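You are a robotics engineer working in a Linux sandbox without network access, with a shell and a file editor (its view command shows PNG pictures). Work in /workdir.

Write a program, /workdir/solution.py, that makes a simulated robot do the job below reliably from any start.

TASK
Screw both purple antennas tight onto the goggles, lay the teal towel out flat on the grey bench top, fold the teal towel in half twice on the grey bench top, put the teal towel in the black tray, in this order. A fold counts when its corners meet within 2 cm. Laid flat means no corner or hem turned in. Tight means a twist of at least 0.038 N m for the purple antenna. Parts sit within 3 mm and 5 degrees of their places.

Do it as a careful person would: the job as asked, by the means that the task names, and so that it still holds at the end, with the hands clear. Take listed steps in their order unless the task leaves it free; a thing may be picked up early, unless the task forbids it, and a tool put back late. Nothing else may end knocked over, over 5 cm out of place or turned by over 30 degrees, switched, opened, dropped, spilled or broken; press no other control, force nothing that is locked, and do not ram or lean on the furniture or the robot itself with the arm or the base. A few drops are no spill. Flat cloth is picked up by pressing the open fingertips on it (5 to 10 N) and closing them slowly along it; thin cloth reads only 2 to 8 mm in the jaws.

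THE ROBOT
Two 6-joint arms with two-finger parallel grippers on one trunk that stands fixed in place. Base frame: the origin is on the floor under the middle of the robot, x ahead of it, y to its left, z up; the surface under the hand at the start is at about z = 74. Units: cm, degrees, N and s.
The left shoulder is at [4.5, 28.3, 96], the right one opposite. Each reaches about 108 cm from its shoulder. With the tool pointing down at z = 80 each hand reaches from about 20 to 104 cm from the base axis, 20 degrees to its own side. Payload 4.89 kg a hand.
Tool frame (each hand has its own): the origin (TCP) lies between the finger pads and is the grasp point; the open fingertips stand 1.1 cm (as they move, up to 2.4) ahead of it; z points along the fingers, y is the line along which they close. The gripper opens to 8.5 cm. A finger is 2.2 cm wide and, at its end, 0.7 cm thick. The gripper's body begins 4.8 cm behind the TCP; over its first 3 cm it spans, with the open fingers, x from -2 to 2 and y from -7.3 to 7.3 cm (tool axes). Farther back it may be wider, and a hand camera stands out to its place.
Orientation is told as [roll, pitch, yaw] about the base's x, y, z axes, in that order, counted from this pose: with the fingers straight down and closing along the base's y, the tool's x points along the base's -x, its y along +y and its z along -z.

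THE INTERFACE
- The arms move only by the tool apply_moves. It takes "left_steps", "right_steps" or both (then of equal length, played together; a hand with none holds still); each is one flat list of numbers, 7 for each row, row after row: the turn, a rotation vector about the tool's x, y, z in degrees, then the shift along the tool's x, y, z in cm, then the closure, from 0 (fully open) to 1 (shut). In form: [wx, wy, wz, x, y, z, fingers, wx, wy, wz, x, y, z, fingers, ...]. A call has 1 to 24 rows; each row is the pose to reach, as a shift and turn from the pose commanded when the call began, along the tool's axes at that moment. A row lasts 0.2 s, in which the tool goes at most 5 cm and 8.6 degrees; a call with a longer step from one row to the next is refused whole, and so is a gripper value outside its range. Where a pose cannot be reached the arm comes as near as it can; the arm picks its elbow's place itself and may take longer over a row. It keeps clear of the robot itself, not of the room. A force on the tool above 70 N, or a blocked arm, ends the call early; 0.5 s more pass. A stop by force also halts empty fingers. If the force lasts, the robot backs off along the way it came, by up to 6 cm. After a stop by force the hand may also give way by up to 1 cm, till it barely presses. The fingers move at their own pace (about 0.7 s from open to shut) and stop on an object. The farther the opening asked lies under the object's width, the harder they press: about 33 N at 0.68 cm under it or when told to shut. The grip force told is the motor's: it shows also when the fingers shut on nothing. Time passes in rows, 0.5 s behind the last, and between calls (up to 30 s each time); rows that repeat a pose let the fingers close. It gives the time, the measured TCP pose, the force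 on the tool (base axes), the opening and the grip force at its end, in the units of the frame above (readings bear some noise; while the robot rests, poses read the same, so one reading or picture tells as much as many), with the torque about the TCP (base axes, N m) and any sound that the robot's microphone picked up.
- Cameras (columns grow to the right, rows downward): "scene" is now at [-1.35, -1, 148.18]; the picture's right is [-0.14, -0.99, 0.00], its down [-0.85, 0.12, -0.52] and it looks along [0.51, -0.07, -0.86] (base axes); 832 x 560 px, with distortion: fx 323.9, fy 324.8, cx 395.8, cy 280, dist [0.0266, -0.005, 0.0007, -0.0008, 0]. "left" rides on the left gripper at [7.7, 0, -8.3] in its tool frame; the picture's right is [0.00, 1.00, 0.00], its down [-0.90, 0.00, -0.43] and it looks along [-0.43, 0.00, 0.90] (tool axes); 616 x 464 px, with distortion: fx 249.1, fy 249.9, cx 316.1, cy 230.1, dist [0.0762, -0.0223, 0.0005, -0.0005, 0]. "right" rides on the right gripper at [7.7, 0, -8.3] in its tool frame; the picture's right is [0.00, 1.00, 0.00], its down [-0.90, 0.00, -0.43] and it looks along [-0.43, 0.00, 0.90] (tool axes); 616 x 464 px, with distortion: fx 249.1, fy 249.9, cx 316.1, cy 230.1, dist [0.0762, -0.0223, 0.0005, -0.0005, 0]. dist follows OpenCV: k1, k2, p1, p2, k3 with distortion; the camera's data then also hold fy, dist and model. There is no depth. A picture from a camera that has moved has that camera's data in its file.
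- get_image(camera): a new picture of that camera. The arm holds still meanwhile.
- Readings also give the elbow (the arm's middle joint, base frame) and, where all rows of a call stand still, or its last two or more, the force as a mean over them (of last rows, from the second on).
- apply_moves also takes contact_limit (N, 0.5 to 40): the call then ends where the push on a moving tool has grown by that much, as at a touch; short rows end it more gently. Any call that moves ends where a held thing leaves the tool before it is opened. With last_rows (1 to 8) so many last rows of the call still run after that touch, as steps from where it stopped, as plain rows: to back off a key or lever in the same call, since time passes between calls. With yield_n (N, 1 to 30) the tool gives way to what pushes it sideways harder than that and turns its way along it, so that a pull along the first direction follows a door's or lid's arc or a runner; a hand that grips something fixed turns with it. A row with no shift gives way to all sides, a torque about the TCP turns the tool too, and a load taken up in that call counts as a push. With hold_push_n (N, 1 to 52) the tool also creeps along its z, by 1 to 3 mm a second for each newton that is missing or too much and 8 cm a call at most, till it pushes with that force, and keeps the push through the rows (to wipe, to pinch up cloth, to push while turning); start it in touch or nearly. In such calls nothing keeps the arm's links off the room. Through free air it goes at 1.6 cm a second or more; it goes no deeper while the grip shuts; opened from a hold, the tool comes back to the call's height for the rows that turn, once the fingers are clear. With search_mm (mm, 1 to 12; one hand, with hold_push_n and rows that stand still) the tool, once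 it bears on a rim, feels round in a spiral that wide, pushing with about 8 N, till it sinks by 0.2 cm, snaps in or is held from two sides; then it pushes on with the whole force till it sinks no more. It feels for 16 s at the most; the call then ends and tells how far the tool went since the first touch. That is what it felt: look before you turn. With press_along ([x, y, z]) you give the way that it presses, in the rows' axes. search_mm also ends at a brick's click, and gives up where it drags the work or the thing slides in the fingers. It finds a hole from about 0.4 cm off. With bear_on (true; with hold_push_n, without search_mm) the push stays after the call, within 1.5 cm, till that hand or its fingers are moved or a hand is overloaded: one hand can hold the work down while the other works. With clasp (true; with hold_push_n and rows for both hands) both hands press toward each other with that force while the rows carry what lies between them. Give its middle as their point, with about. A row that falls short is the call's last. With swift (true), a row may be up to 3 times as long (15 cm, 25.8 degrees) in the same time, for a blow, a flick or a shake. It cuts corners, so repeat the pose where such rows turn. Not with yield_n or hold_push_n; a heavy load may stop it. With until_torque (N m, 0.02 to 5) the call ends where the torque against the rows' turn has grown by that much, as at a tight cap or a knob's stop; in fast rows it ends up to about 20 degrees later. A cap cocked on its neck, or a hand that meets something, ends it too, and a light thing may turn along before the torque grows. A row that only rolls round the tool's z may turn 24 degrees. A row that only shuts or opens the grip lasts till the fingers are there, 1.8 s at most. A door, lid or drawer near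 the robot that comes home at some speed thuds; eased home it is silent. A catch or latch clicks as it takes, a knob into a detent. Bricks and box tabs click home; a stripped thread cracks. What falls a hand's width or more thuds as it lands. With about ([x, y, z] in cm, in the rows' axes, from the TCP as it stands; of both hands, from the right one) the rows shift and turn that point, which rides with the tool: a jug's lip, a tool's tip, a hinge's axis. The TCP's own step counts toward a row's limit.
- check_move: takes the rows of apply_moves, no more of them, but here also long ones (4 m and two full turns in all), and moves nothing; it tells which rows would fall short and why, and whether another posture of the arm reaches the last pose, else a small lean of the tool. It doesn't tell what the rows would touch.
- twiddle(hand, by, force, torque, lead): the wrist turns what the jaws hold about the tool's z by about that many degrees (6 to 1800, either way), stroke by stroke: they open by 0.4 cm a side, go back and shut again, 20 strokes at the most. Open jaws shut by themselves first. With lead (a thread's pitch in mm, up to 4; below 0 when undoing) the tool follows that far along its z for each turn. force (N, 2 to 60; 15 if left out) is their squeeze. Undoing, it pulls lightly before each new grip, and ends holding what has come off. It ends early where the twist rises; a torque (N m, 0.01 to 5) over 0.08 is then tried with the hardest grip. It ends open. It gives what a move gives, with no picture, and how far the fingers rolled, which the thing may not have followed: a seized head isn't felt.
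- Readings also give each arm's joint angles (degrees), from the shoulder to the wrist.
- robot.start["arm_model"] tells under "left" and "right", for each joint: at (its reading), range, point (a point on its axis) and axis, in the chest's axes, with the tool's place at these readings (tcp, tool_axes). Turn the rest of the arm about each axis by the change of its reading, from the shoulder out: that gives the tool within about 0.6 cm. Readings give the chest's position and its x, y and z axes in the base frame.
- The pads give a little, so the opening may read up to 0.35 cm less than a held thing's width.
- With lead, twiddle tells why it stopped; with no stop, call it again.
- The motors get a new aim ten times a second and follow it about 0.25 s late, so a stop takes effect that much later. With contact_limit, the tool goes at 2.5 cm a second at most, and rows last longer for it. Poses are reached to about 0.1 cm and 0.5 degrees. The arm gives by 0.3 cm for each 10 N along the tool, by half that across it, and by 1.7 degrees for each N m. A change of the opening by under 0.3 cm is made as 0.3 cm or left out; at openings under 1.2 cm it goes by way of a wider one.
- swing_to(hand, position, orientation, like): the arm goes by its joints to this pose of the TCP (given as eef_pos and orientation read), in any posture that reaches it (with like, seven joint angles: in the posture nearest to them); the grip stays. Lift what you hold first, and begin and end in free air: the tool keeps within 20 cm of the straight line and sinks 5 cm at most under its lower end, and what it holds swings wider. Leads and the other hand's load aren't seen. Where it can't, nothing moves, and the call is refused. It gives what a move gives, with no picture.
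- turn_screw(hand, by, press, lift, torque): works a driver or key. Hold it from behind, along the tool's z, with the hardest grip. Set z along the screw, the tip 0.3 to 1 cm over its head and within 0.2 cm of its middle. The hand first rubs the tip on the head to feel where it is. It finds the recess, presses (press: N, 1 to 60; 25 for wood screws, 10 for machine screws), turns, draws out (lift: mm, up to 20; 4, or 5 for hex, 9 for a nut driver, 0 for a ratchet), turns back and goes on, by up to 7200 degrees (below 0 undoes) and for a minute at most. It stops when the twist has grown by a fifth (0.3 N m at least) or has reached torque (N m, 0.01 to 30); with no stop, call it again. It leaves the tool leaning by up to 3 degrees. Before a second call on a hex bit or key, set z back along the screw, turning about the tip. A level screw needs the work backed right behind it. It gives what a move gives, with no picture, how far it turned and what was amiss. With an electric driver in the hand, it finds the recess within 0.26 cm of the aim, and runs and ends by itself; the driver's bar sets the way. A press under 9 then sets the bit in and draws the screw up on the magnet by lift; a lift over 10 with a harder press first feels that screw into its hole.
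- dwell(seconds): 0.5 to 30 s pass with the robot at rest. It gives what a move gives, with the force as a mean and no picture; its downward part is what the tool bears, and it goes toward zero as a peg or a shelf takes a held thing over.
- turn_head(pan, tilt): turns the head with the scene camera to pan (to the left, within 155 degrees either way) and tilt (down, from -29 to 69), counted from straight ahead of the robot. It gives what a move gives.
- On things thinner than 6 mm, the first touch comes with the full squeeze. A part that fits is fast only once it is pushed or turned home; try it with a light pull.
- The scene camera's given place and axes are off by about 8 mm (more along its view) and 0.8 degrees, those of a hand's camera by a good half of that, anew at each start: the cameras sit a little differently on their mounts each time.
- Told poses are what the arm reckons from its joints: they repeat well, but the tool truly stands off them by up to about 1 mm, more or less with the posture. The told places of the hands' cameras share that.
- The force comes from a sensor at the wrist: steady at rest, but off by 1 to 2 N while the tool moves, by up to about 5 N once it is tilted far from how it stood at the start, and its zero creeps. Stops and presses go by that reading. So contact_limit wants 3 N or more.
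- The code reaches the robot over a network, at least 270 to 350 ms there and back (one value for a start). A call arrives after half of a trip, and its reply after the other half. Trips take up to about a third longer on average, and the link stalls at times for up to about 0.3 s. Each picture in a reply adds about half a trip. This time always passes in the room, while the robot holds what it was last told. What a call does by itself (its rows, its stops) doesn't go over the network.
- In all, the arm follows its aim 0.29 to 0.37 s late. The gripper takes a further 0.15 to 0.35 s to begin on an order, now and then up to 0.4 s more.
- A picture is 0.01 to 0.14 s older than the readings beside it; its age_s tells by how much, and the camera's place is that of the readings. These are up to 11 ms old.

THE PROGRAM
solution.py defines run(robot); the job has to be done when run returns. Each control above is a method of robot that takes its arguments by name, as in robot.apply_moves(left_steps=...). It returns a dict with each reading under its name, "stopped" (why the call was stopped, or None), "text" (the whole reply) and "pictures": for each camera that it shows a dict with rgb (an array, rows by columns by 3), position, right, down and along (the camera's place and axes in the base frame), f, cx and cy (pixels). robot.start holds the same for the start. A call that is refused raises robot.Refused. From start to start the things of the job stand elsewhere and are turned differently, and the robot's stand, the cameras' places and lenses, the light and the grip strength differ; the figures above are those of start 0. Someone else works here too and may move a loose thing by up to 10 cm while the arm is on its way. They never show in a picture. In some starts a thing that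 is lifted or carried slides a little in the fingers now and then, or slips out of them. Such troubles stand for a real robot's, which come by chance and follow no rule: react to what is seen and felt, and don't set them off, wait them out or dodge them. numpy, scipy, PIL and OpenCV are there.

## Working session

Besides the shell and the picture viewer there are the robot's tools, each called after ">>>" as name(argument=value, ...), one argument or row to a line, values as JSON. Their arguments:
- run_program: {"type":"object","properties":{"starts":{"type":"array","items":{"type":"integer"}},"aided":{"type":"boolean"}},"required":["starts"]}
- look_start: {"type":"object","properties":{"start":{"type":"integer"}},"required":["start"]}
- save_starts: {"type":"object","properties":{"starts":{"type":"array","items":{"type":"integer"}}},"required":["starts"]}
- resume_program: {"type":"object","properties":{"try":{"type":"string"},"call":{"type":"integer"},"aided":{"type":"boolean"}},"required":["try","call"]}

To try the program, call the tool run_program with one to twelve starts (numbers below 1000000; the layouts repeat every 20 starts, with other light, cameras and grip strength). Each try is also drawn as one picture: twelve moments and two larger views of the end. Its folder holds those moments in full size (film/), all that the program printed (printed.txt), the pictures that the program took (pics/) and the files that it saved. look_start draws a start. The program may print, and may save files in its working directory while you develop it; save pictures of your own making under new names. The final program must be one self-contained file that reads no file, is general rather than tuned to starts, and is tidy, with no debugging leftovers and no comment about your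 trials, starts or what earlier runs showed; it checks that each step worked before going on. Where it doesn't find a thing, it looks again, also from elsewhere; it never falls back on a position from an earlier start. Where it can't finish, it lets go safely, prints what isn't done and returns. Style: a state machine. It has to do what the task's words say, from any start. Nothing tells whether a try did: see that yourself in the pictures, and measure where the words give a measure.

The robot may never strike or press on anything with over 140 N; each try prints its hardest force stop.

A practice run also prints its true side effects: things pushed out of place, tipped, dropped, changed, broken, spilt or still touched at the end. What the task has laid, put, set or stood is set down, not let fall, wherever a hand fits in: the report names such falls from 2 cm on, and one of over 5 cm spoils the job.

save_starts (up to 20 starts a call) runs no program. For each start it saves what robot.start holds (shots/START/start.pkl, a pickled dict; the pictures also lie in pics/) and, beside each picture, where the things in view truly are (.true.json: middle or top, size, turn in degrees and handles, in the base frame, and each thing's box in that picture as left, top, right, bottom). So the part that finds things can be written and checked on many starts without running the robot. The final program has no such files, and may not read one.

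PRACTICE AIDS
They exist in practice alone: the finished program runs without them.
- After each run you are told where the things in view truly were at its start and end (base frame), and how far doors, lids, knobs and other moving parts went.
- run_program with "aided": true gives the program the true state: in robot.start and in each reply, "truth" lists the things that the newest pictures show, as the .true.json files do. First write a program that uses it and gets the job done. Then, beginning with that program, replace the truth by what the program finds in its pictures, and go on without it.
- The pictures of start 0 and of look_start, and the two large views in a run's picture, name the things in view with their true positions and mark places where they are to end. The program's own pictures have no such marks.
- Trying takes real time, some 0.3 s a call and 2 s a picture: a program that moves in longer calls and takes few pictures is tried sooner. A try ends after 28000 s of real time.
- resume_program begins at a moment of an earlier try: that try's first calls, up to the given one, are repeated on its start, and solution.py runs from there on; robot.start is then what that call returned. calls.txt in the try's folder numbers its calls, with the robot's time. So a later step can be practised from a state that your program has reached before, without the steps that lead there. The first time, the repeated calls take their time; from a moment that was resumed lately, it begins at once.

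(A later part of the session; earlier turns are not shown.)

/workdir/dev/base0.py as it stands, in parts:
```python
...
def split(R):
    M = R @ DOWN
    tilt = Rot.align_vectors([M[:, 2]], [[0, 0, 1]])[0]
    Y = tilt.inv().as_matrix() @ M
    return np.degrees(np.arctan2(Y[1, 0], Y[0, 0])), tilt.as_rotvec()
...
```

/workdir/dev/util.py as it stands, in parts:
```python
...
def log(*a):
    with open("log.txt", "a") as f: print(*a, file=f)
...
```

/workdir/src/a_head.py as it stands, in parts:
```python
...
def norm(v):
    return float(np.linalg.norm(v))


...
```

```bash
cd /workdir && cat > dev/tab2.py <<'E'
import re,sys,glob,numpy as np
def pts(l): return {n:np.array([float(x) for x in v.split()]) for n,v in re.findall(r'(\w+)\(([-\d. ]+)\)',l.split(' max')[0].split(' m4')[0])}
rows=[]
for f in sorted(sum((glob.glob('runs/%s_start*/log.txt'%r) for r in sys.argv[1:]),[])):
    cur={}; 
    for l in open(f):
        k=l.split()[0] if l.split() else ''
        if k=='TAUT': taut=l.split()[3]+' '+l[l.rindex('['):].strip()
        if k=='FOLD1': cur={'taut':taut,'F1':pts(l)}
        if k in('START','GRIP','UNDER','LAID','OPEN','FOLD2') and 'C(' in l: cur[k]=pts(l)
        if k=='w' and 'GRIP' in cur and 'w' not in cur: cur['w']=l.split('w')[1].strip()
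        if k=='FOLD2' and 'F1' in cur:
            F=cur['F1']; g=lambda s:"%4.1f"%(cur[s]['A'][0]-cur[s]['B'][0])
            P=cur['FOLD2']; m=max(np.linalg.norm(P[a][:2]-P[b][:2]) for a in P for b in P)
            print(f[5:17].ljust(13),cur['taut'].ljust(18),"L %4.1f R %4.1f zR %.1f %.1f|"%(F['Ln'][1]-F['Lf'][1],F['Rn'][1]-F['Rf'][1],F['Rn'][2],F['Rf'][2]),*[g(s) for s in('START','GRIP','UNDER','LAID','OPEN','FOLD2')],"|"," ".join("%s(%4.1f %4.1f %.1f)"%(n,*P[n]) for n in "CDBA"),"%.1f"%m,cur.get('w'))
E
python3 dev/tab2.py 068 069 070 071
```

```text
068_start100  41.7 [0.35, 0.47]  L -0.2 R  1.8 zR 2.9 0.7| -1.9 -1.7 -2.6 -2.2 -0.5 -0.5 | C(-0.0 -0.6 0.3) D(-0.1 -0.7 0.9) B(-1.8 -1.7 0.7) A(-2.3  0.2 2.6) 2.4 [0.35, 0.35]
068_start101  42.6 [0.29, 0.29]  L  0.4 R  1.5 zR 0.8 0.3| -1.5 -0.4 -0.6 -0.6 -1.2 -1.2 | C(-0.4 -0.6 0.3) D( 0.1 -0.2 0.8) B( 0.8 -0.5 1.8) A(-0.4  0.0 2.8) 1.3 [0.64, 0.67]
068_start102  42.5 [0.32, 0.24]  L  0.3 R  1.2 zR 1.0 0.7| -1.2 -0.2 -0.3 -0.2 -0.8 -0.8 | C(-0.3 -0.4 0.3) D( 0.1 -0.1 1.1) B( 0.5 -0.2 1.7) A(-0.3 -0.1 2.3) 0.8 [0.59, 0.53]
068_start103  42.5 [0.23, 0.47]  L  0.3 R  1.2 zR 0.9 0.3| -1.2 -0.3 -0.3 -0.3 -1.6 -1.6 | C(-0.2 -0.5 0.3) D( 0.0 -0.2 0.8) B( 0.3 -0.5 1.9) A(-1.3 -0.3 2.6) 1.6 [0.6, 0.73]
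068_start104  41.6 [0.36, 0.53]  L -0.4 R  1.6 zR 2.7 0.3| -1.7  0.7 -0.6 -1.3 -0.7 -0.7 | C(-0.1 -0.7 0.3) D(-0.4 -1.1 0.8) B(-1.1 -2.1 1.1) A(-1.8  0.9 2.4) 3.1 [0.6, 0.36]
068_start104  42.5 [0.24, 0.48]  L  0.3 R  1.5 zR 1.6 0.3| -1.6 -0.8 -0.8 -0.7 -1.7 -1.7 | C(-0.1 -0.6 0.3) D( 0.0 -0.2 0.8) B( 0.4 -0.5 1.4) A(-1.3 -0.5 2.5) 1.7 [0.41, 0.67]
068_start105  42.8 [0.25, 0.25]  L  0.3 R  1.4 zR 1.6 0.9| -1.4 -0.5 -1.0 -0.9 -1.7 -1.7 | C(-0.2 -0.5 0.3) D( 0.1 -0.3 0.8) B(-0.4 -0.6 1.2) A(-2.1 -0.2 2.2) 2.2 [0.6, 0.45]
068_start106  42.7 [0.25, 0.45]  L  0.5 R  1.5 zR 1.9 0.9| -1.5 -0.3  0.0 -0.1 -2.0 -2.0 | C(-0.2 -0.3 0.3) D( 0.3 -0.0 0.7) B( 0.7 -0.0 1.1) A(-1.3  0.2 2.2) 2.0 [0.6, 0.47]
068_start107  43.1 [0.37, 0.53]  L  0.5 R  1.5 zR 1.8 0.7| -1.5 -1.3 -1.5 -1.8 -1.4 -1.4 | C(-0.5 -0.8 0.3) D(-0.2 -0.4 0.6) B( 0.2 -0.8 1.1) A(-1.2  0.4 2.7) 1.8 [0.6, 0.69]
068_start108  42.9 [0.28, 0.23]  L  0.2 R  1.2 zR 1.0 0.8| -1.2 -0.4 -0.4 -0.4 -2.7 -4.1 | C(-0.0 -0.2 0.5) D(-0.4 -0.4 1.0) B( 2.8  0.3 0.3) A(-1.3  0.1 2.3) 4.1 [0.64, 0.53]
068_start108  42.6 [0.28, 0.37]  L  0.5 R  1.3 zR 1.1 0.3| -1.3 -0.3 -0.2 -0.3 -0.7 -0.7 | C(-0.2 -0.5 0.3) D( 0.3  0.2 0.6) B( 0.5 -0.2 2.0) A(-0.2 -0.1 2.4) 0.9 [0.6, 0.6]
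068_start109  42.8 [0.36, 0.2]   L  0.2 R  1.5 zR 1.4 0.6| -1.5 -0.4 -0.6 -0.6 -1.2 -1.2 | C(-0.3 -0.6 0.4) D(-0.0 -0.3 1.5) B( 0.2 -0.4 2.1) A(-1.0  0.3 2.6) 1.4 [0.76, 0.53]
068_start110  42.7 [0.48, 0.24]  L  0.1 R  1.3 zR 1.0 0.8| -1.3 -0.6 -0.7 -0.8 -1.1 -1.2 | C( 0.0 -0.4 0.3) D( 0.1 -0.0 1.5) B( 0.2 -0.2 2.1) A(-1.0  0.5 2.5) 1.4 [0.77, 0.51]
068_start111  41.7 [0.19, 0.61]  L -0.8 R  1.2 zR 2.5 0.3| -1.2 -1.9 -2.7 -3.0 -2.2 -2.2 | C(-0.3 -0.6 0.3) D(-0.4 -0.6 0.9) B(-0.1 -1.1 1.3) A(-2.3 -0.3 3.3) 2.3 [0.4, 0.61]
069_start0/l  42.5 [0.36, 0.43]  L  0.8 R  2.0 zR 1.2 0.5| -2.0 -2.0 -1.8 -1.9 -1.1 -1.1 | C(-0.4 -0.7 0.3) D( 0.3  0.0 0.7) B(-0.2 -0.7 1.2) A(-1.3 -0.0 2.5) 1.6 [0.4, 0.43]
069_start1/l  42.9 [0.25, 0.32]  L  0.8 R  1.6 zR 1.2 0.3| -1.7 -0.3 -0.5 -0.5  0.0  0.0 | C(-0.6 -0.7 0.3) D( 0.1 -0.1 0.5) B( 0.8 -0.8 0.8) A( 0.8 -0.1 2.4) 1.5 [0.65, 0.68]
069_start10/  42.5 [0.52, 0.23]  L  0.6 R  1.6 zR 0.9 0.7| -1.6 -0.3 -0.3 -0.3 -0.6 -0.6 | C(-0.4 -0.6 0.4) D( 0.2 -0.2 0.9) B( 0.5 -0.5 1.5) A(-0.1 -0.3 2.3) 0.9 [0.39, 0.65]
069_start11/  42.2 [0.51, 0.23]  L  0.7 R  1.4 zR 1.0 0.3| -1.4 -0.3 -0.5 -0.6 -1.3 -1.3 | C(-0.8 -0.6 0.3) D(-0.1 -0.3 1.0) B(-0.3 -0.9 1.5) A(-1.6 -0.0 2.1) 1.6 [0.66, 0.59]
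069_start13/  42.6 [0.52, 0.24]  L  0.6 R  1.8 zR 0.9 0.6| -1.8 -0.4 -0.5 -0.7 -0.8 -0.8 | C(-0.5 -0.5 0.4) D( 0.1 -0.1 0.7) B( 0.8 -0.3 1.5) A( 0.0  0.3 2.1) 1.3 [0.69, 0.76]
069_start3/l  40.2 [0.32, 0.6]   L  0.2 R  1.8 zR 1.4 0.3| -1.9 -1.6 -1.3 -1.6 -0.7 -0.7 | C(-0.3 -0.3 0.3) D(-0.1 -0.3 0.8) B( 1.0 -1.1 1.1) A( 0.3 -0.3 2.2) 1.5 [0.55, 0.55]
069_start5/l  42.8 [0.32, 0.24]  L  0.7 R  1.2 zR 0.7 0.9|  1.2 -0.1  0.0  0.0  0.9  0.9 | C(-0.8 -0.4 0.3) D(-0.0 -0.3 0.6) B( 0.1 -0.4 2.0) A( 1.0 -1.1 1.2) 1.9 [0.43, 0.68]
069_start6/l  42.5 [0.36, 0.45]  L  1.3 R  2.2 zR 1.0 0.3| -2.3 -2.0 -2.6 -2.7  0.6  0.6 | C(-0.9 -0.4 0.3) D( 0.2  0.1 1.0) B(-0.4 -1.4 1.1) A( 0.2 -0.5 2.9) 1.6 [0.75, 0.6]
069_start7/l  42.6 [0.53, 0.25]  L  0.5 R  1.5 zR 1.0 0.6| -1.5 -0.3 -0.5 -0.6 -0.4 -0.4 | C(-0.3 -0.5 0.4) D( 0.2 -0.1 0.9) B( 0.7 -0.6 1.5) A( 0.3 -0.1 2.1) 1.0 [0.75, 1.35]
069_start8/l  42.8 [0.47, 0.25]  L  0.7 R  1.1 zR 1.0 0.4| -1.1 -0.2 -0.4 -0.4 -1.7 -1.7 | C(-0.7 -0.4 0.4) D( 0.1  0.0 1.0) B( 1.1 -0.2 1.6) A(-0.6  0.4 2.2) 1.8 [0.65, 0.45]
070_start0/l  43.0 [0.36, 0.43]  L  0.6 R  1.5 zR 1.4 0.9| -1.5 -0.4 -0.4 -0.6 -0.6 -0.6 | C(-0.6 -0.3 0.3) D(-0.1 -0.2 0.8) B( 0.9 -0.4 1.3) A( 0.3 -0.7 2.4) 1.5 [0.68, 0.79]
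070_start10/  42.5 [0.29, 0.23]  L  0.4 R  1.5 zR 1.0 0.7| -1.6 -0.1 -0.2 -0.2 -2.7 -1.0 | C(-0.3 -0.5 0.3) D(-0.0 -0.4 0.9) B( 0.9 -0.1 1.2) A(-0.1 -0.9 2.0) 1.3 [0.6, 0.75]
070_start11/  42.7 [0.35, 0.23]  L  0.4 R  1.3 zR 0.9 0.3| -1.3 -0.1 -0.2 -0.2 -1.3 -1.3 | C(-0.6 -0.6 0.3) D(-0.2 -0.4 1.0) B(-0.0 -0.7 1.6) A(-1.3 -0.8 2.2) 1.3 [0.43, 0.62]
070_start13/  43.3 [0.43, 0.24]  L  0.6 R  1.5 zR 1.0 0.3| -1.5 -0.3 -0.5 -0.3 -1.4 -1.4 | C(-0.7 -0.4 0.3) D(-0.1 -0.1 1.1) B(-0.6 -0.8 1.4) A(-2.0 -0.7 2.1) 2.0 [0.6, 0.6]
070_start3/l  42.8 [0.24, 0.53]  L  0.6 R  1.4 zR 1.3 0.3| -1.4 -0.4 -0.5 -0.4 -2.3 -1.1 | C(-0.6 -0.6 0.3) D(-0.1 -0.2 0.7) B( 0.5 -1.1 1.2) A(-0.6 -1.2 2.4) 1.2 [0.4, 0.6]
070_start5/l  42.9 [0.24, 0.27]  L  0.5 R  1.2 zR 1.3 0.4| -1.2 -0.7 -0.5 -0.4 -1.7 -1.7 | C(-0.7 -0.3 0.3) D(-0.1 -0.6 0.9) B(-0.1 -0.5 1.4) A(-1.8 -0.3 2.5) 1.7 [0.49, 0.57]
070_start6/l  42.7 [0.24, 0.48]  L  0.5 R  1.7 zR 1.2 0.3| -1.7 -0.5 -0.7 -0.5 -1.1 -1.1 | C(-0.4 -0.6 0.3) D(-0.1 -0.3 0.8) B( 0.7  0.0 1.1) A(-0.4 -0.3 2.1) 1.3 [0.51, 0.81]
070_start7/l  42.5 [0.45, 0.2]   L  1.5 R  2.2 zR 1.0 0.8| -2.2 -1.1 -0.4 -0.5  0.5  0.5 | C(-1.0 -0.5 0.3) D( 0.2  0.0 0.8) B(-0.0  0.2 1.4) A( 0.5 -0.1 1.9) 1.6 [0.75, 0.72]
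070_start8/l  42.9 [0.33, 0.25]  L  0.3 R  1.3 zR 0.9 0.3| -1.3  0.0 -0.2 -0.1 -1.7 -1.7 | C(-0.6 -0.4 0.3) D(-0.3 -0.3 1.0) B(-0.3 -0.7 1.6) A(-2.0 -0.7 2.2) 1.7 [0.45, 0.6]
071_start0/l  42.8 [0.29, 0.43]  L  0.6 R  1.6 zR 1.3 0.7| -1.6 -0.5 -0.6 -0.6 -0.6 -0.6 | C(-0.4 -0.6 0.3) D( 0.1 -0.2 0.6) B( 0.5 -0.5 1.0) A(-0.1 -0.6 2.6) 0.9 [0.72, 0.65]
071_start10/  42.7 [0.29, 0.23]  L  0.2 R  1.3 zR 0.9 0.3| -1.4  0.0 -0.3 -0.2 -0.7 -0.7 | C(-0.4 -0.4 0.3) D(-0.2 -0.5 1.1) B( 0.1 -0.4 1.7) A(-0.6  0.0 2.2) 0.8 [0.39, 0.68]
071_start13/  42.8 [0.43, 0.24]  L  0.2 R  1.3 zR 0.9 0.5| -1.3 -0.5 -0.5 -0.4 -0.9 -0.9 | C(-0.3 -0.3 0.5) D(-0.1 -0.3 1.1) B( 0.2 -0.4 1.7) A(-0.7  0.1 2.2) 1.0 [0.71, 0.48]
071_start16/  42.2 [0.24, 0.24]  L -0.5 R  0.3 zR 0.9 0.3| -0.3  0.1 -0.1  0.0 -2.5 -2.5 | C( 0.2 -0.1 0.3) D(-0.4 -0.4 0.8) B( 0.4  0.2 2.0) A(-2.1  0.4 2.4) 2.5 [0.53, 0.65]
071_start17/  42.8 [0.36, 0.2]   L  0.6 R  1.7 zR 1.0 0.3| -1.7 -0.1 -0.3 -0.3 -2.5 -2.5 | C(-0.7 -0.6 0.3) D(-0.1 -0.3 0.8) B( 0.1 -0.8 1.5) A(-2.4 -0.6 2.1) 2.5 [0.73, 1.29]
071_start3/l  42.5 [0.4, 0.16]   L  0.1 R  1.2 zR 0.9 0.3| -1.2 -0.2 -0.2 -0.2 -3.1 -2.2 | C(-0.2 -0.5 0.3) D(-0.0 -0.0 0.9) B( 1.1  0.1 1.6) A(-1.1 -0.8 2.2) 2.4 [0.48, 1.08]
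071_start5/l  42.9 [0.35, 0.19]  L  0.6 R  1.2 zR 1.1 0.7| -1.2 -0.1 -0.2 -0.2 -2.4 -2.3 | C(-0.5 -0.5 0.3) D( 0.1 -0.2 0.7) B( 0.3 -0.3 1.3) A(-2.0 -0.5 1.8) 2.3 [0.49, 1.32]
071_start6/l  42.8 [0.24, 0.45]  L  0.8 R  1.7 zR 1.4 0.3| -1.7 -0.4 -0.4 -0.5 -0.4 -0.4 | C(-0.7 -0.6 0.3) D( 0.1  0.0 0.6) B( 0.4  0.0 1.1) A(-0.0  0.0 2.9) 1.3 [0.63, 0.6]
071_start7/l  42.7 [0.45, 0.28]  L  1.6 R  2.6 zR 1.7 0.3| -2.5 -0.7 -0.6 -0.6  0.2  0.2 | C(-1.0 -0.2 0.3) D( 0.3  0.0 0.9) B(-0.5 -1.5 0.9) A(-0.3 -0.3 2.1) 1.7 [0.6, 0.6]
```

```bash
cd /workdir && cat > dev/tab3.py <<'E'
import re,sys,glob,numpy as np
def pts(l): return {n:np.array([float(x) for x in v.split()]) for n,v in re.findall(r'(\w+)\(([-\d. ]+)\)',l.split(' max')[0])}
out=[]
for f in sorted(sum((glob.glob('runs/%s_start*/log.txt'%r) for r in sys.argv[1:]),[])):
    cur={}
    for l in open(f):
        k=l.split()[0] if l.split() else ''
        if k in('BEFORE','FOLD2'): cur={'BEFORE':pts(l),'R':'base'}
        if k in('R','CYCLE'): cur['R']=l.strip()[2:60].split('[')[0]
        if k in('SGRIP','STOWED','END','POST') and 'C(' in l: cur[k]=pts(l)
        if k=='POST' and 'END' in cur:
            sp=lambda P:max(np.linalg.norm(P[a][:2]-P[b][:2]) for a in P for b in P)
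            lat=lambda s:" ".join("%4.1f"%((cur[s][n][0]+cur[s][n][1])/2**.5) for n in "CDBA")
            dep=lambda s:" ".join("%4.1f"%((cur[s][n][1]-cur[s][n][0])/2**.5) for n in "CDBA")
            out.append((re.sub('True|False','',cur['R']),f[5:16],"b %.1f e %.1f p %.1f"%tuple(sp(cur[s]) for s in('BEFORE','END','POST')),"| bef",lat('BEFORE'),"| st",lat('STOWED'),"zC %.1f"%cur['STOWED']['C'][2],"| end",lat('END'),"| dep",dep('END'),"zA %.1f"%cur['END']['A'][2]))
for o in sorted(out): print(o[0][:30].ljust(30),*o[1:])
E
python3 dev/tab3.py 068 069 070
```

```text
 {'high': 3.5, 'fast': 1}      069_start13 b 1.3 e 1.8 p 2.1 | bef -1.1 -0.4 -0.0 -0.1 | st -0.2  0.5  0.6 -0.4 zC 3.6 | end  4.1  2.8  3.3  2.6 | dep  1.7  0.8  0.4  0.6 zA 1.7
 {'high': 3.5, 'fast': 1}      069_start3/ b 1.5 e 1.8 p 2.0 | bef -0.9 -0.8 -0.6 -0.5 | st -0.3  0.0  0.7  0.3 zC 4.6 | end  1.6  1.3  0.8  0.7 | dep  1.6  1.6  0.1  0.3 zA 1.7
 {'high': 3.5, 'fast': 1}      069_start8/ b 1.8 e 1.6 p 1.7 | bef -1.6 -0.7 -0.1 -0.9 | st -0.4  0.1  0.1 -0.3 zC 4.1 | end  2.7  1.1  2.4  2.1 | dep  1.4  1.0  0.3  1.8 zA 2.3
 {'shift': -1.5, 'yaw': -15}   069_start10 b 0.9 e 1.4 p 1.2 | bef -0.9 -0.1 -0.2 -0.4 | st -0.2 -0.2  0.6 -0.4 zC 1.1 | end  1.3  0.4  1.0  0.1 | dep  1.1  0.6  0.4  1.6 zA 6.9
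 {'shift': -1.5, 'yaw': -15}   069_start13 b 2.1 e 5.0 p 4.8 | bef  0.5 -1.1 -0.3 -1.3 | st  0.6  0.2  0.1 -0.4 zC 2.8 | end  3.3  0.0 -0.6 -1.6 | dep  2.4  0.4  0.8  1.0 zA 6.3
 {'shift': -1.5, 'yaw': -15}   069_start3/ b 2.0 e 2.0 p 2.5 | bef  0.2 -0.1 -0.7 -0.8 | st -0.3 -0.5 -0.3 -1.1 zC 1.0 | end -1.0 -1.1 -1.4 -1.7 | dep  1.3  1.1 -0.7 -0.4 zA 3.8
 {'shift': -1.5, 'yaw': -15}   069_start5/ b 1.9 e 2.1 p 2.3 | bef -1.0 -0.4 -0.4 -0.2 | st  0.1  0.5  0.1 -0.7 zC 0.4 | end -1.1 -0.1 -1.3 -0.2 | dep  2.1  1.6  0.7  0.2 zA 1.6
 {'shift': -1.5, 'yaw': -15}   069_start8/ b 1.6 e 1.5 p 2.4 | bef  0.2 -1.4  0.0 -0.4 | st  0.1 -0.4  0.4 -0.4 zC 0.2 | end -1.3 -1.2 -0.8 -1.2 | dep  2.2  1.6  1.6  3.0 zA 8.5
 {'shift': -1.5, 'yaw': 15}    069_start11 b 2.4 e 2.2 p 2.2 | bef -2.2  0.1 -0.1 -0.1 | st -0.2 -0.3 -0.5  0.0 zC 0.7 | end -0.9  0.4  0.2  0.1 | dep  1.5  0.1 -0.2 -0.4 zA 3.7
 {'shift': -1.5, 'yaw': 15}    069_start7/ b 1.0 e 2.5 p 2.7 | bef -1.4 -1.6 -1.1 -1.2 | st  0.1 -0.2 -0.2 -0.3 zC 0.6 | end -2.6 -1.9 -1.2 -1.5 | dep  2.6  1.2  0.5  0.8 zA 2.4
 {'shift': -1.8}               069_start1/ b 1.5 e 2.4 p 2.6 | bef -1.3 -0.4 -0.4  0.1 | st  0.2 -0.2  1.1 -0.5 zC 1.0 | end -2.9 -2.1 -1.5 -0.9 | dep  1.9  1.4  0.4  0.6 zA 4.1
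 {'shift': -1.8}               069_start10 b 1.3 e 1.1 p 1.2 | bef  0.2 -0.9 -0.4 -0.7 | st  1.4  0.3  0.3 -0.4 zC 2.7 | end -1.1 -1.6 -1.1 -1.1 | dep  1.1  0.6  0.1  0.2 zA 1.8
 {'shift': -1.8}               069_start5/ b 2.3 e 1.6 p 1.7 | bef -1.6 -0.6 -0.1 -0.2 | st  0.5 -0.4 -1.5 -1.1 zC 1.9 | end -0.6 -0.6 -1.3 -1.1 | dep  1.2  0.3 -0.2 -0.4 zA 2.0
 {'shift': -1.8}               069_start6/ b 1.6 e 1.2 p 1.2 | bef -0.6  0.4 -1.0  0.1 | st -0.4  0.4  0.8  0.2 zC 1.0 | end -1.2 -0.8 -0.8 -0.2 | dep  1.2  0.8  0.6  0.5 zA 2.0
 {'shift': -1.8}               069_start8/ b 2.4 e 2.7 p 2.8 | bef -1.6 -1.5  0.2 -0.1 | st -1.1 -0.4 -0.4 -0.4 zC 0.7 | end -2.2 -1.4 -1.3 -1.3 | dep  2.8  2.0  0.2  0.3 zA 3.9
 {'shift': 1.5}                069_start11 b 1.4 e 2.1 p 2.4 | bef  0.1 -0.4 -0.8 -0.7 | st -0.1  0.5 -0.3 -0.6 zC 0.5 | end  0.8  2.8  2.5  2.4 | dep  1.3  0.7  0.4  0.6 zA 2.7
 {'shift': 1.5}                069_start7/ b 1.0 e 0.9 p 1.0 | bef -1.2 -0.6 -0.6 -0.6 | st -0.4  0.3  0.6  0.1 zC 0.4 | end  3.2  3.1  3.7  3.8 | dep  1.3  1.0  0.6  1.0 zA 2.6
 {'side': 0, 'high': 1.6}      070_start0/ b 1.5 e 1.8 p 1.7 | bef -1.2 -0.8 -0.2 -0.8 | st -0.1 -1.0  1.2 -0.5 zC 2.1 | end  2.1  2.5  2.9  1.1 | dep  1.4  1.0  0.4  0.2 zA 3.6
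 {'side': 0, 'high': 1.6}      070_start10 b 1.8 e 2.7 p 4.4 | bef -0.1 -1.8 -0.4 -0.1 | st  0.3 -0.6  0.4  0.5 zC 1.6 | end -0.8 -0.9 -0.1  1.7 | dep  1.3 -0.1 -0.1  0.7 zA 6.8
 {'side': 0, 'high': 1.6}      070_start11 b 1.6 e 1.3 p 1.3 | bef  0.1  0.4 -0.3 -1.1 | st  0.1  0.6 -0.1 -0.6 zC 2.2 | end  0.4  0.6  0.1 -0.2 | dep  1.4  0.8  0.1  0.6 zA 3.2
 {'side': 0, 'high': 1.6}      070_start13 b 2.0 e 2.2 p 2.6 | bef -0.4  0.3 -0.6 -1.4 | st  0.2  0.5 -0.1 -0.5 zC 0.5 | end  0.7  2.8  2.1  0.9 | dep  1.4  0.9  1.1  2.2 zA 2.0
 {'side': 0, 'high': 1.6}      070_start3/ b 2.0 e 1.7 p 2.0 | bef  0.8  0.4  0.4 -0.7 | st -0.4  0.4  0.9  0.1 zC 1.9 | end -0.4 -1.5 -0.6 -0.5 | dep  1.3  1.3  0.7 -0.1 zA 4.8
 {'side': 0, 'high': 1.6}      070_start6/ b 2.4 e 2.1 p 4.4 | bef -2.1 -1.2  0.1  0.0 | st -0.7 -1.5  0.2  0.4 zC 1.2 | end -1.1 -1.9  0.1  0.1 | dep  1.6  0.8  0.3  1.1 zA 7.2
 {'side': 0, 'high': 1.6}      070_start7/ b 2.0 e 3.9 p 4.0 | bef  0.6 -1.4 -1.3 -0.8 | st -0.1 -0.8 -0.7 -0.6 zC 2.9 | end  2.8 -1.0 -0.4  0.5 | dep  1.8  1.3  1.0  0.1 zA 0.9
 {'side': 1, 'high': 0.5}      070_start0/ b 1.8 e 2.0 p 3.5 | bef -0.1  0.3  0.6 -1.2 | st  0.0  0.3  0.9 -1.2 zC 2.0 | end  1.3  0.9  1.5  0.4 | dep  0.8  0.4 -0.5  1.2 zA 6.8
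 {'side': 1, 'high': 0.5}      070_start11 b 1.4 e 1.5 p 2.3 | bef -0.1 -0.1 -0.5 -0.9 | st -0.1  0.3  0.1 -0.8 zC 0.9 | end  0.1  0.5 -0.6 -0.3 | dep  2.1  0.9  0.8  1.1 zA 5.5
 {'side': 1, 'high': 0.5}      070_start3/ b 2.1 e 2.3 p 6.1 | bef -1.1 -1.9  0.1 -0.4 | st -0.1 -0.7 -0.1  1.1 zC 0.7 | end -0.8 -0.6  0.7  1.4 | dep  0.8  1.0  0.3  0.1 zA 5.8
 {'side': 1, 'high': 0.5}      070_start5/ b 1.6 e 1.4 p 1.5 | bef -0.8 -0.6 -0.6 -1.6 | st  0.0 -0.4 -0.1 -0.4 zC 2.6 | end  1.6  1.6  1.5  0.5 | dep  1.0  0.6  0.6  1.5 zA 2.9
 {'side': 1, 'high': 0.5}      070_start7/ b 4.0 e 3.3 p 3.1 | bef  1.8 -2.0 -1.4 -0.4 | st  0.5  0.1 -0.7 -0.8 zC 0.9 | end  2.8 -0.2 -0.4  0.1 | dep  2.5  1.3  1.7  0.7 zA 4.9
 {'side': 1, 'high': 1.0, 'shi 070_start10 b 2.2 e 1.7 p 1.8 | bef  0.6 -1.6 -0.1 -0.6 | st  1.1 -0.9 -0.1 -0.4 zC 1.2 | end  1.6 -0.1  1.0  1.0 | dep  1.1  0.8  0.4  0.1 zA 2.4
 {'side': 1, 'high': 1.0, 'shi 070_start11 b 1.3 e 1.4 p 1.6 | bef -0.6 -0.1 -0.2 -1.1 | st -1.0  0.0  0.2 -0.4 zC 1.4 | end  1.3  1.6  1.0  0.2 | dep  1.1  1.1  0.7  1.2 zA 2.0
 {'side': 1, 'high': 1.0, 'shi 070_start3/ b 1.3 e 1.6 p 4.9 | bef -0.8 -0.3 -0.5 -1.3 | st -0.4 -0.4  1.0  1.0 zC 2.2 | end -1.9 -2.3 -1.8 -0.7 | dep  1.5  1.6  0.8  1.7 zA 6.9
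 {'side': 1, 'high': 1.0, 'shi 070_start5/ b 4.4 e 3.7 p 4.3 | bef  0.4  1.5  0.9 -2.9 | st -0.5  0.6  1.5 -0.8 zC 2.6 | end  0.8  1.8  1.4 -1.8 | dep -0.1  0.0 -0.4  0.4 zA 1.6
 {'side': 1, 'high': 1.0, 'shi 070_start6/ b 1.6 e 2.2 p 2.3 | bef -1.6 -0.9 -0.1 -1.0 | st  0.8 -0.3  0.5  0.0 zC 1.2 | end -1.0 -0.1  1.1  1.0 | dep  1.1  0.8  0.7  0.8 zA 2.0
 {'side': 1, 'high': 1.0, 'shi 070_start7/ b 1.5 e 2.1 p 2.0 | bef -1.6 -0.4 -0.5 -0.4 | st -0.6  0.6 -0.1  0.5 zC 0.5 | end  2.2  0.1  0.2  0.6 | dep  1.6  1.3  1.3  0.8 zA 1.1
 {'side': 1, 'high': 1.6}      070_start0/ b 3.4 e 3.0 p 3.7 | bef  0.9  0.8  1.3 -2.1 | st  0.1  0.3  1.1 -1.3 zC 2.8 | end  3.0  2.5  2.5  0.6 | dep  1.2  0.4 -0.4 -0.4 zA 3.0
 {'side': 1, 'high': 1.6}      070_start10 b 1.3 e 2.2 p 2.2 | bef -1.2 -0.9 -0.1 -1.3 | st -0.4  0.1  0.6 -0.4 zC 1.7 | end  2.9  0.8  2.3  1.4 | dep  1.5  0.9  1.1  1.1 zA 1.7
 {'side': 1, 'high': 1.6}      070_start5/ b 1.5 e 4.0 p 7.2 | bef -0.3 -0.2 -0.4 -1.5 | st -0.1  0.2  0.4 -0.4 zC 3.0 | end  0.1  1.7  1.1  0.5 | dep  0.4  0.1 -0.2  3.7 zA 9.1
 {'side': 1, 'high': 1.6}      070_start6/ b 1.1 e 1.5 p 1.6 | bef -0.9 -0.5  0.1 -0.7 | st  0.1  0.6  0.3 -0.2 zC 2.0 | end  1.7  2.5  3.2  2.3 | dep  2.0  1.6  1.6  1.7 zA 2.0
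 {}                            069_start0/ b 1.6 e 1.2 p 1.1 | bef -0.6  0.3 -0.5 -0.8 | st  0.5 -0.2 -0.5 -0.3 zC 0.7 | end  1.7  2.5  2.6  1.7 | dep  1.1  1.1  1.2  2.0 zA 3.4
 {}                            069_start11 b 1.6 e 1.5 p 1.4 | bef -0.8 -0.1 -0.6 -0.9 | st -1.1  0.1 -0.5 -0.5 zC 0.2 | end  1.3  0.5  0.2  0.3 | dep  2.0  1.3  0.9  1.6 zA 4.1
base                           068_start10 b 0.8 e 1.1 p 1.5 | bef -0.5  0.0  0.2 -0.3 | st -0.3 -0.8  0.2 -0.1 zC 0.9 | end  1.4  1.3  2.3  1.3 | dep  1.1  0.5  0.4  1.1 zA 3.6
base                           068_start10 b 0.9 e 1.9 p 2.0 | bef -0.5  0.4  0.2 -0.2 | st -0.3 -0.3  0.0 -1.3 zC 1.1 | end  0.5  1.3  2.3  1.0 | dep  0.6  0.5  0.2  0.7 zA 3.9
base                           068_start10 b 1.3 e 2.9 p 2.6 | bef -0.7 -0.1  0.2 -0.3 | st -1.3 -1.6  0.9 -0.5 zC 0.7 | end -0.7  1.0  2.1  1.6 | dep  1.4  1.4  0.5  1.8 zA 3.4
base                           068_start10 b 1.4 e 1.7 p 1.3 | bef -0.6 -0.2 -0.1 -0.5 | st  0.0 -0.4  0.1 -0.4 zC 2.0 | end  1.3  1.7  2.5  0.8 | dep  1.3  1.1  0.8  1.3 zA 5.4
base                           068_start10 b 1.6 e 1.2 p 1.2 | bef -0.5 -0.1 -0.1 -1.1 | st  0.3 -0.6  0.4 -0.5 zC 0.9 | end -1.6 -0.4 -0.5 -1.1 | dep  1.1  1.0  0.6  1.3 zA 3.6
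base                           068_start10 b 1.7 e 1.4 p 1.8 | bef -0.5 -0.1 -0.1 -1.3 | st  0.4 -0.6 -0.8 -0.5 zC 0.9 | end  1.5  1.8  2.1  0.9 | dep  0.9  1.6  1.3  2.2 zA 3.6
base                           068_start10 b 1.8 e 3.5 p 3.0 | bef -0.9 -0.4 -0.4 -0.6 | st -0.5 -0.6 -0.5 -0.1 zC 0.7 | end -0.7  2.3  2.8  2.1 | dep  0.6  1.3  0.4  1.6 zA 3.9
base                           068_start10 b 2.0 e 1.4 p 1.3 | bef -0.4  0.2  0.5 -0.8 | st  0.3  0.1  0.4 -0.5 zC 1.7 | end -0.1  0.1  0.4 -0.1 | dep  0.4  0.9  0.7  1.8 zA 4.6
base                           068_start10 b 2.2 e 1.9 p 1.8 | bef -0.5 -0.1 -0.7 -1.6 | st  0.6 -0.8 -0.5 -0.4 zC 1.2 | end  2.3  2.5  2.1  1.5 | dep  0.9  1.1  1.0  2.6 zA 4.0
base                           068_start10 b 2.4 e 1.5 p 1.7 | bef -0.4 -0.6 -2.5 -1.5 | st -0.3  0.8  0.0 -0.4 zC 0.6 | end  0.9  1.4  0.2  1.2 | dep  1.1  1.3  1.2  2.3 zA 4.7
base                           068_start10 b 3.1 e 21.0 p 21.0 | bef -0.6 -1.1 -2.3 -0.6 | st  0.4  1.3  0.0 -9.9 zC 1.7 | end -0.7  0.0  0.5 -10.2 | dep  0.6  0.4  0.5 18.5 zA 3.0
base                           068_start11 b 1.4 e 0.7 p 0.6 | bef -0.3  0.1  0.0 -0.4 | st -0.4  0.2 -0.1 -0.7 zC 2.5 | end  1.8  2.1  2.0  1.4 | dep  1.3  0.9  0.7  1.1 zA 3.4
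base                           068_start11 b 2.3 e 2.3 p 2.2 | bef -0.6 -0.7 -0.8 -1.8 | st -1.3 -0.1 -0.6 -0.4 zC 0.6 | end  1.1  2.1  2.1  0.3 | dep  1.6  1.7  1.6  3.0 zA 5.0
```

```bash
cd /workdir && cat > dev/tab4.py <<'E'
import re,sys,glob,numpy as np
def pts(l): return {n:np.array([float(x) for x in v.split()]) for n,v in re.findall(r'(\w+)\(([-\d. ]+)\)',l.split(' max')[0].split(' m4')[0])}
rows=[]
for f in sorted(sum((glob.glob('runs/%s_start*/log.txt'%r) for r in sys.argv[1:]),[])):
    cur={}; 
    for l in open(f):
        k=l.split()[0] if l.split() else ''
        if k=='FOLD1': cur={'F1':pts(l)}
        if k in('START','PICK','GRIP','UNDER','LAID','OPEN','FOLD2') and 'C(' in l: cur[k]=pts(l)
        if k=='w' and 'GRIP' in cur and 'w' not in cur: cur['w']=l.split('w')[1].strip()
        if k=='FOLD2' and 'F1' in cur:
            P=cur['FOLD2']; s=lambda t:"B(%4.1f %4.1f %.1f) A(%4.1f %4.1f %.1f)"%(*cur[t]['B'],*cur[t]['A'])
            rows.append((P['A'][0]-P['B'][0],f[5:16]+" %4.1f pick %s grip %s laid %s end %s %s"%(P['A'][0]-P['B'][0],s('PICK'),s('GRIP'),s('LAID'),s('FOLD2'),cur['w'])))
for r in sorted(rows): print(r[1].replace('start',''))
E
python3 dev/tab4.py 068 069 070 071
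```

```text
068_10 -4.1 pick B( 1.0 -0.4 1.0) A(-0.2 -0.0 0.8) grip B( 3.3  0.1 4.6) A( 2.9  0.6 4.4) laid B(-2.9 -0.3 4.1) A(-3.3  0.1 4.0) end B( 2.8  0.3 0.3) A(-1.3  0.1 2.3) [0.64, 0.53]
071_16 -2.5 pick B( 0.1  0.3 0.9) A(-0.2  0.0 0.3) grip B( 2.6  0.4 5.9) A( 2.7  0.2 2.9) laid B(-3.6  0.3 5.8) A(-3.6  0.0 2.8) end B( 0.4  0.2 2.0) A(-2.1  0.4 2.4) [0.53, 0.65]
071_17 -2.5 pick B( 1.5 -0.7 1.0) A(-0.2 -0.1 0.3) grip B( 3.0  0.3 5.1) A( 2.9  0.6 4.0) laid B(-3.3 -0.1 4.8) A(-3.6  0.1 4.0) end B( 0.1 -0.8 1.5) A(-2.4 -0.6 2.1) [0.73, 1.29]
071_5/ -2.3 pick B( 1.1 -0.0 1.1) A(-0.1 -0.1 0.7) grip B( 2.8  0.4 4.6) A( 2.7  0.0 3.7) laid B(-3.5  0.2 4.4) A(-3.7 -0.1 3.4) end B( 0.3 -0.3 1.3) A(-2.0 -0.5 1.8) [0.49, 1.32]
071_3/ -2.2 pick B( 1.1  0.2 0.9) A(-0.1 -0.0 0.3) grip B( 3.0  1.0 5.2) A( 2.8  0.8 4.6) laid B(-3.3  0.6 5.0) A(-3.5  0.4 4.3) end B( 1.1  0.1 1.6) A(-1.1 -0.8 2.2) [0.48, 1.08]
068_11 -2.2 pick B( 1.1 -0.4 2.5) A(-0.2 -0.2 0.3) grip B( 3.5 -0.9 4.1) A( 1.6  0.7 3.1) laid B(-1.7 -0.4 4.1) A(-4.7  0.1 3.5) end B(-0.1 -1.1 1.3) A(-2.3 -0.3 3.3) [0.4, 0.61]
068_10 -2.0 pick B( 1.3 -0.5 1.9) A(-0.2 -0.1 0.9) grip B( 3.0  1.4 5.6) A( 2.7  0.2 3.9) laid B(-3.2  0.9 5.5) A(-3.3 -0.5 3.2) end B( 0.7 -0.0 1.1) A(-1.3  0.2 2.2) [0.6, 0.47]
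068_10 -1.7 pick B( 1.2 -0.5 1.6) A(-0.2 -0.2 0.9) grip B( 3.4  0.0 4.8) A( 2.9  0.1 3.7) laid B(-2.5 -0.3 4.2) A(-3.4 -0.3 2.5) end B(-0.4 -0.6 1.2) A(-2.1 -0.2 2.2) [0.6, 0.45]
068_10 -1.7 pick B( 1.4 -0.5 1.6) A(-0.1 -0.2 0.3) grip B( 3.2  0.3 4.9) A( 2.4  0.4 3.9) laid B(-3.0 -0.1 4.6) A(-3.7 -0.2 3.4) end B( 0.4 -0.5 1.4) A(-1.3 -0.5 2.5) [0.41, 0.67]
069_8/ -1.7 pick B( 0.9 -0.7 1.0) A(-0.2 -0.1 0.4) grip B( 2.9  0.4 5.3) A( 2.7  0.8 4.2) laid B(-3.2 -0.0 5.0) A(-3.6  0.4 3.9) end B( 1.1 -0.2 1.6) A(-0.6  0.4 2.2) [0.65, 0.45]
070_5/ -1.7 pick B( 1.2 -0.4 1.3) A(-0.0 -0.1 0.4) grip B( 3.2  0.0 4.6) A( 2.5  0.5 3.9) laid B(-3.3 -0.4 4.5) A(-3.7 -0.3 3.2) end B(-0.1 -0.5 1.4) A(-1.8 -0.3 2.5) [0.49, 0.57]
070_8/ -1.7 pick B( 1.1 -0.2 0.9) A(-0.2 -0.1 0.3) grip B( 2.8  0.2 5.3) A( 2.8  1.0 4.1) laid B(-3.5 -0.0 4.9) A(-3.6  0.8 3.9) end B(-0.3 -0.7 1.6) A(-2.0 -0.7 2.2) [0.45, 0.6]
068_10 -1.6 pick B( 1.1 -0.3 0.9) A(-0.1 -0.1 0.3) grip B( 3.0  0.2 4.8) A( 2.7  0.7 4.4) laid B(-3.2 -0.3 4.7) A(-3.5  0.1 4.4) end B( 0.3 -0.5 1.9) A(-1.3 -0.3 2.6) [0.6, 0.73]
068_10 -1.4 pick B( 1.2 -0.6 1.8) A(-0.3 -0.3 0.7) grip B( 3.9 -0.3 4.4) A( 2.6  0.1 3.5) laid B(-1.9 -0.3 4.2) A(-3.7 -0.2 3.1) end B( 0.2 -0.8 1.1) A(-1.2  0.4 2.7) [0.6, 0.69]
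070_13 -1.4 pick B( 1.3 -0.5 1.0) A(-0.2  0.0 0.3) grip B( 3.0  0.1 5.0) A( 2.7  1.0 3.8) laid B(-3.3 -0.7 4.5) A(-3.6  0.4 3.8) end B(-0.6 -0.8 1.4) A(-2.0 -0.7 2.1) [0.6, 0.6]
069_11 -1.3 pick B( 1.2 -0.8 1.0) A(-0.2 -0.1 0.3) grip B( 3.1 -0.4 4.7) A( 2.8  0.1 3.5) laid B(-2.6 -0.6 4.5) A(-3.2 -0.1 3.6) end B(-0.3 -0.9 1.5) A(-1.6 -0.0 2.1) [0.66, 0.59]
070_11 -1.3 pick B( 1.2 -0.1 0.9) A(-0.1 -0.2 0.3) grip B( 3.0  0.6 5.2) A( 2.9  1.6 4.6) laid B(-3.4  0.1 5.1) A(-3.6  1.0 4.5) end B(-0.0 -0.7 1.6) A(-1.3 -0.8 2.2) [0.43, 0.62]
068_10 -1.2 pick B( 1.2 -0.3 0.8) A(-0.3 -0.0 0.3) grip B( 3.2 -0.0 4.8) A( 2.8  1.4 3.5) laid B(-2.8 -0.7 4.3) A(-3.4  1.0 3.5) end B( 0.8 -0.5 1.8) A(-0.4  0.0 2.8) [0.64, 0.67]
068_10 -1.2 pick B( 1.2 -0.3 1.4) A(-0.3 -0.1 0.6) grip B( 3.1  0.2 4.8) A( 2.7  0.5 4.3) laid B(-2.8 -0.2 4.4) A(-3.4  0.2 3.9) end B( 0.2 -0.4 2.1) A(-1.0  0.3 2.6) [0.76, 0.53]
068_11 -1.2 pick B( 1.1 -0.4 1.0) A(-0.2 -0.1 0.8) grip B( 3.4 -0.2 4.7) A( 2.8  0.6 4.3) laid B(-2.6 -0.6 4.1) A(-3.4  0.2 3.8) end B( 0.2 -0.2 2.1) A(-1.0  0.5 2.5) [0.77, 0.51]
069_0/ -1.1 pick B( 1.9 -0.5 1.2) A(-0.1 -0.1 0.5) grip B( 4.1 -0.1 4.5) A( 2.1  0.4 3.5) laid B(-2.1 -0.5 4.0) A(-4.0  0.0 3.6) end B(-0.2 -0.7 1.2) A(-1.3 -0.0 2.5) [0.4, 0.43]
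070_3/ -1.1 pick B( 1.3 -0.3 1.3) A(-0.1 -0.1 0.3) grip B( 3.0 -0.1 4.8) A( 2.6  0.3 3.9) laid B(-3.5 -0.5 4.8) A(-3.9 -0.1 3.8) end B( 0.5 -1.1 1.2) A(-0.6 -1.2 2.4) [0.4, 0.6]
070_6/ -1.1 pick B( 1.5  0.1 1.2) A(-0.2 -0.0 0.3) grip B( 3.0  1.3 5.4) A( 2.5  0.6 4.2) laid B(-3.3  1.0 5.1) A(-3.8  0.2 4.0) end B( 0.7  0.0 1.1) A(-0.4 -0.3 2.1) [0.51, 0.81]
070_10 -1.0 pick B( 1.3  0.1 1.0) A(-0.2 -0.1 0.7) grip B( 3.0  0.7 4.8) A( 2.9  0.6 4.3) laid B(-3.2  0.4 4.7) A(-3.4  0.2 4.2) end B( 0.9 -0.1 1.2) A(-0.1 -0.9 2.0) [0.6, 0.75]
071_13 -0.9 pick B( 1.2 -0.2 0.9) A(-0.1 -0.1 0.5) grip B( 3.3  0.3 4.8) A( 2.8  0.5 4.3) laid B(-2.8 -0.2 4.7) A(-3.2  0.0 4.2) end B( 0.2 -0.4 1.7) A(-0.7  0.1 2.2) [0.71, 0.48]
068_10 -0.8 pick B( 1.0 -0.3 1.0) A(-0.2 -0.2 0.7) grip B( 3.1  0.7 4.8) A( 2.9  0.5 4.6) laid B(-3.2  0.4 4.5) A(-3.4 -0.1 4.0) end B( 0.5 -0.2 1.7) A(-0.3 -0.1 2.3) [0.59, 0.53]
069_13 -0.8 pick B( 1.7 -0.5 0.9) A(-0.1 -0.2 0.6) grip B( 3.2  0.1 4.9) A( 2.8  0.7 4.5) laid B(-2.7 -0.2 4.5) A(-3.4  0.4 4.1) end B( 0.8 -0.3 1.5) A( 0.0  0.3 2.1) [0.69, 0.76]
068_10 -0.7 pick B( 1.1  0.2 1.1) A(-0.2  0.0 0.3) grip B( 3.1 -0.2 4.2) A( 2.8  1.3 4.0) laid B(-3.1 -0.7 4.2) A(-3.4  0.9 4.0) end B( 0.5 -0.2 2.0) A(-0.2 -0.1 2.4) [0.6, 0.6]
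068_10 -0.7 pick B( 1.5 -1.2 2.7) A(-0.2 -0.1 0.3) grip B( 1.9 -1.1 4.5) A( 2.6  0.8 3.8) laid B(-2.3 -1.7 4.0) A(-3.6  0.3 3.5) end B(-1.1 -2.1 1.1) A(-1.8  0.9 2.4) [0.6, 0.36]
069_3/ -0.7 pick B( 1.9 -0.6 1.4) A( 0.0 -0.3 0.3) grip B( 4.0 -0.3 4.4) A( 2.4  0.4 3.5) laid B(-2.2 -0.6 4.2) A(-3.8  0.0 3.4) end B( 1.0 -1.1 1.1) A( 0.3 -0.3 2.2) [0.55, 0.55]
071_10 -0.7 pick B( 1.2  0.1 0.9) A(-0.1 -0.1 0.3) grip B( 2.9  0.3 5.0) A( 2.9  1.1 4.0) laid B(-3.4 -0.1 4.7) A(-3.6  0.7 3.8) end B( 0.1 -0.4 1.7) A(-0.6  0.0 2.2) [0.39, 0.68]
070_0/ -0.6 pick B( 1.4 -0.0 1.4) A(-0.1 -0.1 0.9) grip B( 3.0  1.5 5.6) A( 2.6  0.1 3.6) laid B(-3.4  1.2 5.5) A(-4.0 -0.2 3.6) end B( 0.9 -0.4 1.3) A( 0.3 -0.7 2.4) [0.68, 0.79]
069_10 -0.6 pick B( 1.4 -0.2 0.9) A(-0.2 -0.1 0.7) grip B( 3.1  0.4 5.0) A( 2.8  1.1 4.3) laid B(-3.0  0.2 4.7) A(-3.3  0.8 4.2) end B( 0.5 -0.5 1.5) A(-0.1 -0.3 2.3) [0.39, 0.65]
071_0/ -0.6 pick B( 1.6 -0.1 1.3) A(-0.0 -0.2 0.7) grip B( 3.0  1.6 5.6) A( 2.5 -0.0 2.9) laid B(-3.5  1.1 5.5) A(-4.1 -0.5 3.1) end B( 0.5 -0.5 1.0) A(-0.1 -0.6 2.6) [0.72, 0.65]
068_10 -0.5 pick B( 1.6 -1.2 2.9) A(-0.3  0.0 0.7) grip B( 4.0 -1.5 2.7) A( 2.3  0.5 3.2) laid B(-1.6 -1.5 1.5) A(-3.8 -0.1 3.1) end B(-1.8 -1.7 0.7) A(-2.3  0.2 2.6) [0.35, 0.35]
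071_6/ -0.4 pick B( 1.6  0.1 1.4) A(-0.1 -0.1 0.3) grip B( 3.0  1.4 5.2) A( 2.6  0.5 3.9) laid B(-3.4  1.1 5.1) A(-3.9  0.2 3.8) end B( 0.4  0.0 1.1) A(-0.0  0.0 2.9) [0.63, 0.6]
069_7/ -0.4 pick B( 1.4 -0.3 1.0) A(-0.1 -0.3 0.6) grip B( 3.1  0.1 4.9) A( 2.8  0.2 4.0) laid B(-2.6 -0.4 4.4) A(-3.2 -0.1 3.8) end B( 0.7 -0.6 1.5) A( 0.3 -0.1 2.1) [0.75, 1.35]
069_1/  0.0 pick B( 1.7 -0.4 1.2) A( 0.1 -0.1 0.3) grip B( 3.2  0.0 4.8) A( 2.9  0.5 2.7) laid B(-3.0 -0.3 4.7) A(-3.5  0.2 2.7) end B( 0.8 -0.8 0.8) A( 0.8 -0.1 2.4) [0.65, 0.68]
071_7/  0.2 pick B( 2.6 -1.0 1.7) A( 0.1 -0.4 0.3) grip B( 3.4 -0.4 4.7) A( 2.7  0.8 4.2) laid B(-3.1 -0.6 4.5) A(-3.7  0.6 4.2) end B(-0.5 -1.5 0.9) A(-0.3 -0.3 2.1) [0.6, 0.6]
070_7/  0.5 pick B( 2.2  0.2 1.0) A(-0.1 -0.2 0.8) grip B( 3.5  0.7 4.4) A( 2.4  0.8 4.0) laid B(-3.3  0.6 4.0) A(-3.8  0.7 4.2) end B(-0.0  0.2 1.4) A( 0.5 -0.1 1.9) [0.75, 0.72]
069_6/  0.6 pick B( 2.1 -0.9 1.0) A(-0.2  0.1 0.3) grip B( 3.4 -1.1 3.9) A( 1.4  0.8 2.1) laid B(-2.3 -1.4 3.7) A(-5.0  0.3 2.3) end B(-0.4 -1.4 1.1) A( 0.2 -0.5 2.9) [0.75, 0.6]
069_5/  0.9 pick B(-0.3 -0.1 0.9) A( 0.9 -0.9 0.7) grip B( 2.8  1.3 4.3) A( 2.7 -0.0 5.0) laid B(-3.3  0.7 4.2) A(-3.3 -0.6 4.9) end B( 0.1 -0.4 2.0) A( 1.0 -1.1 1.2) [0.43, 0.68]
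```

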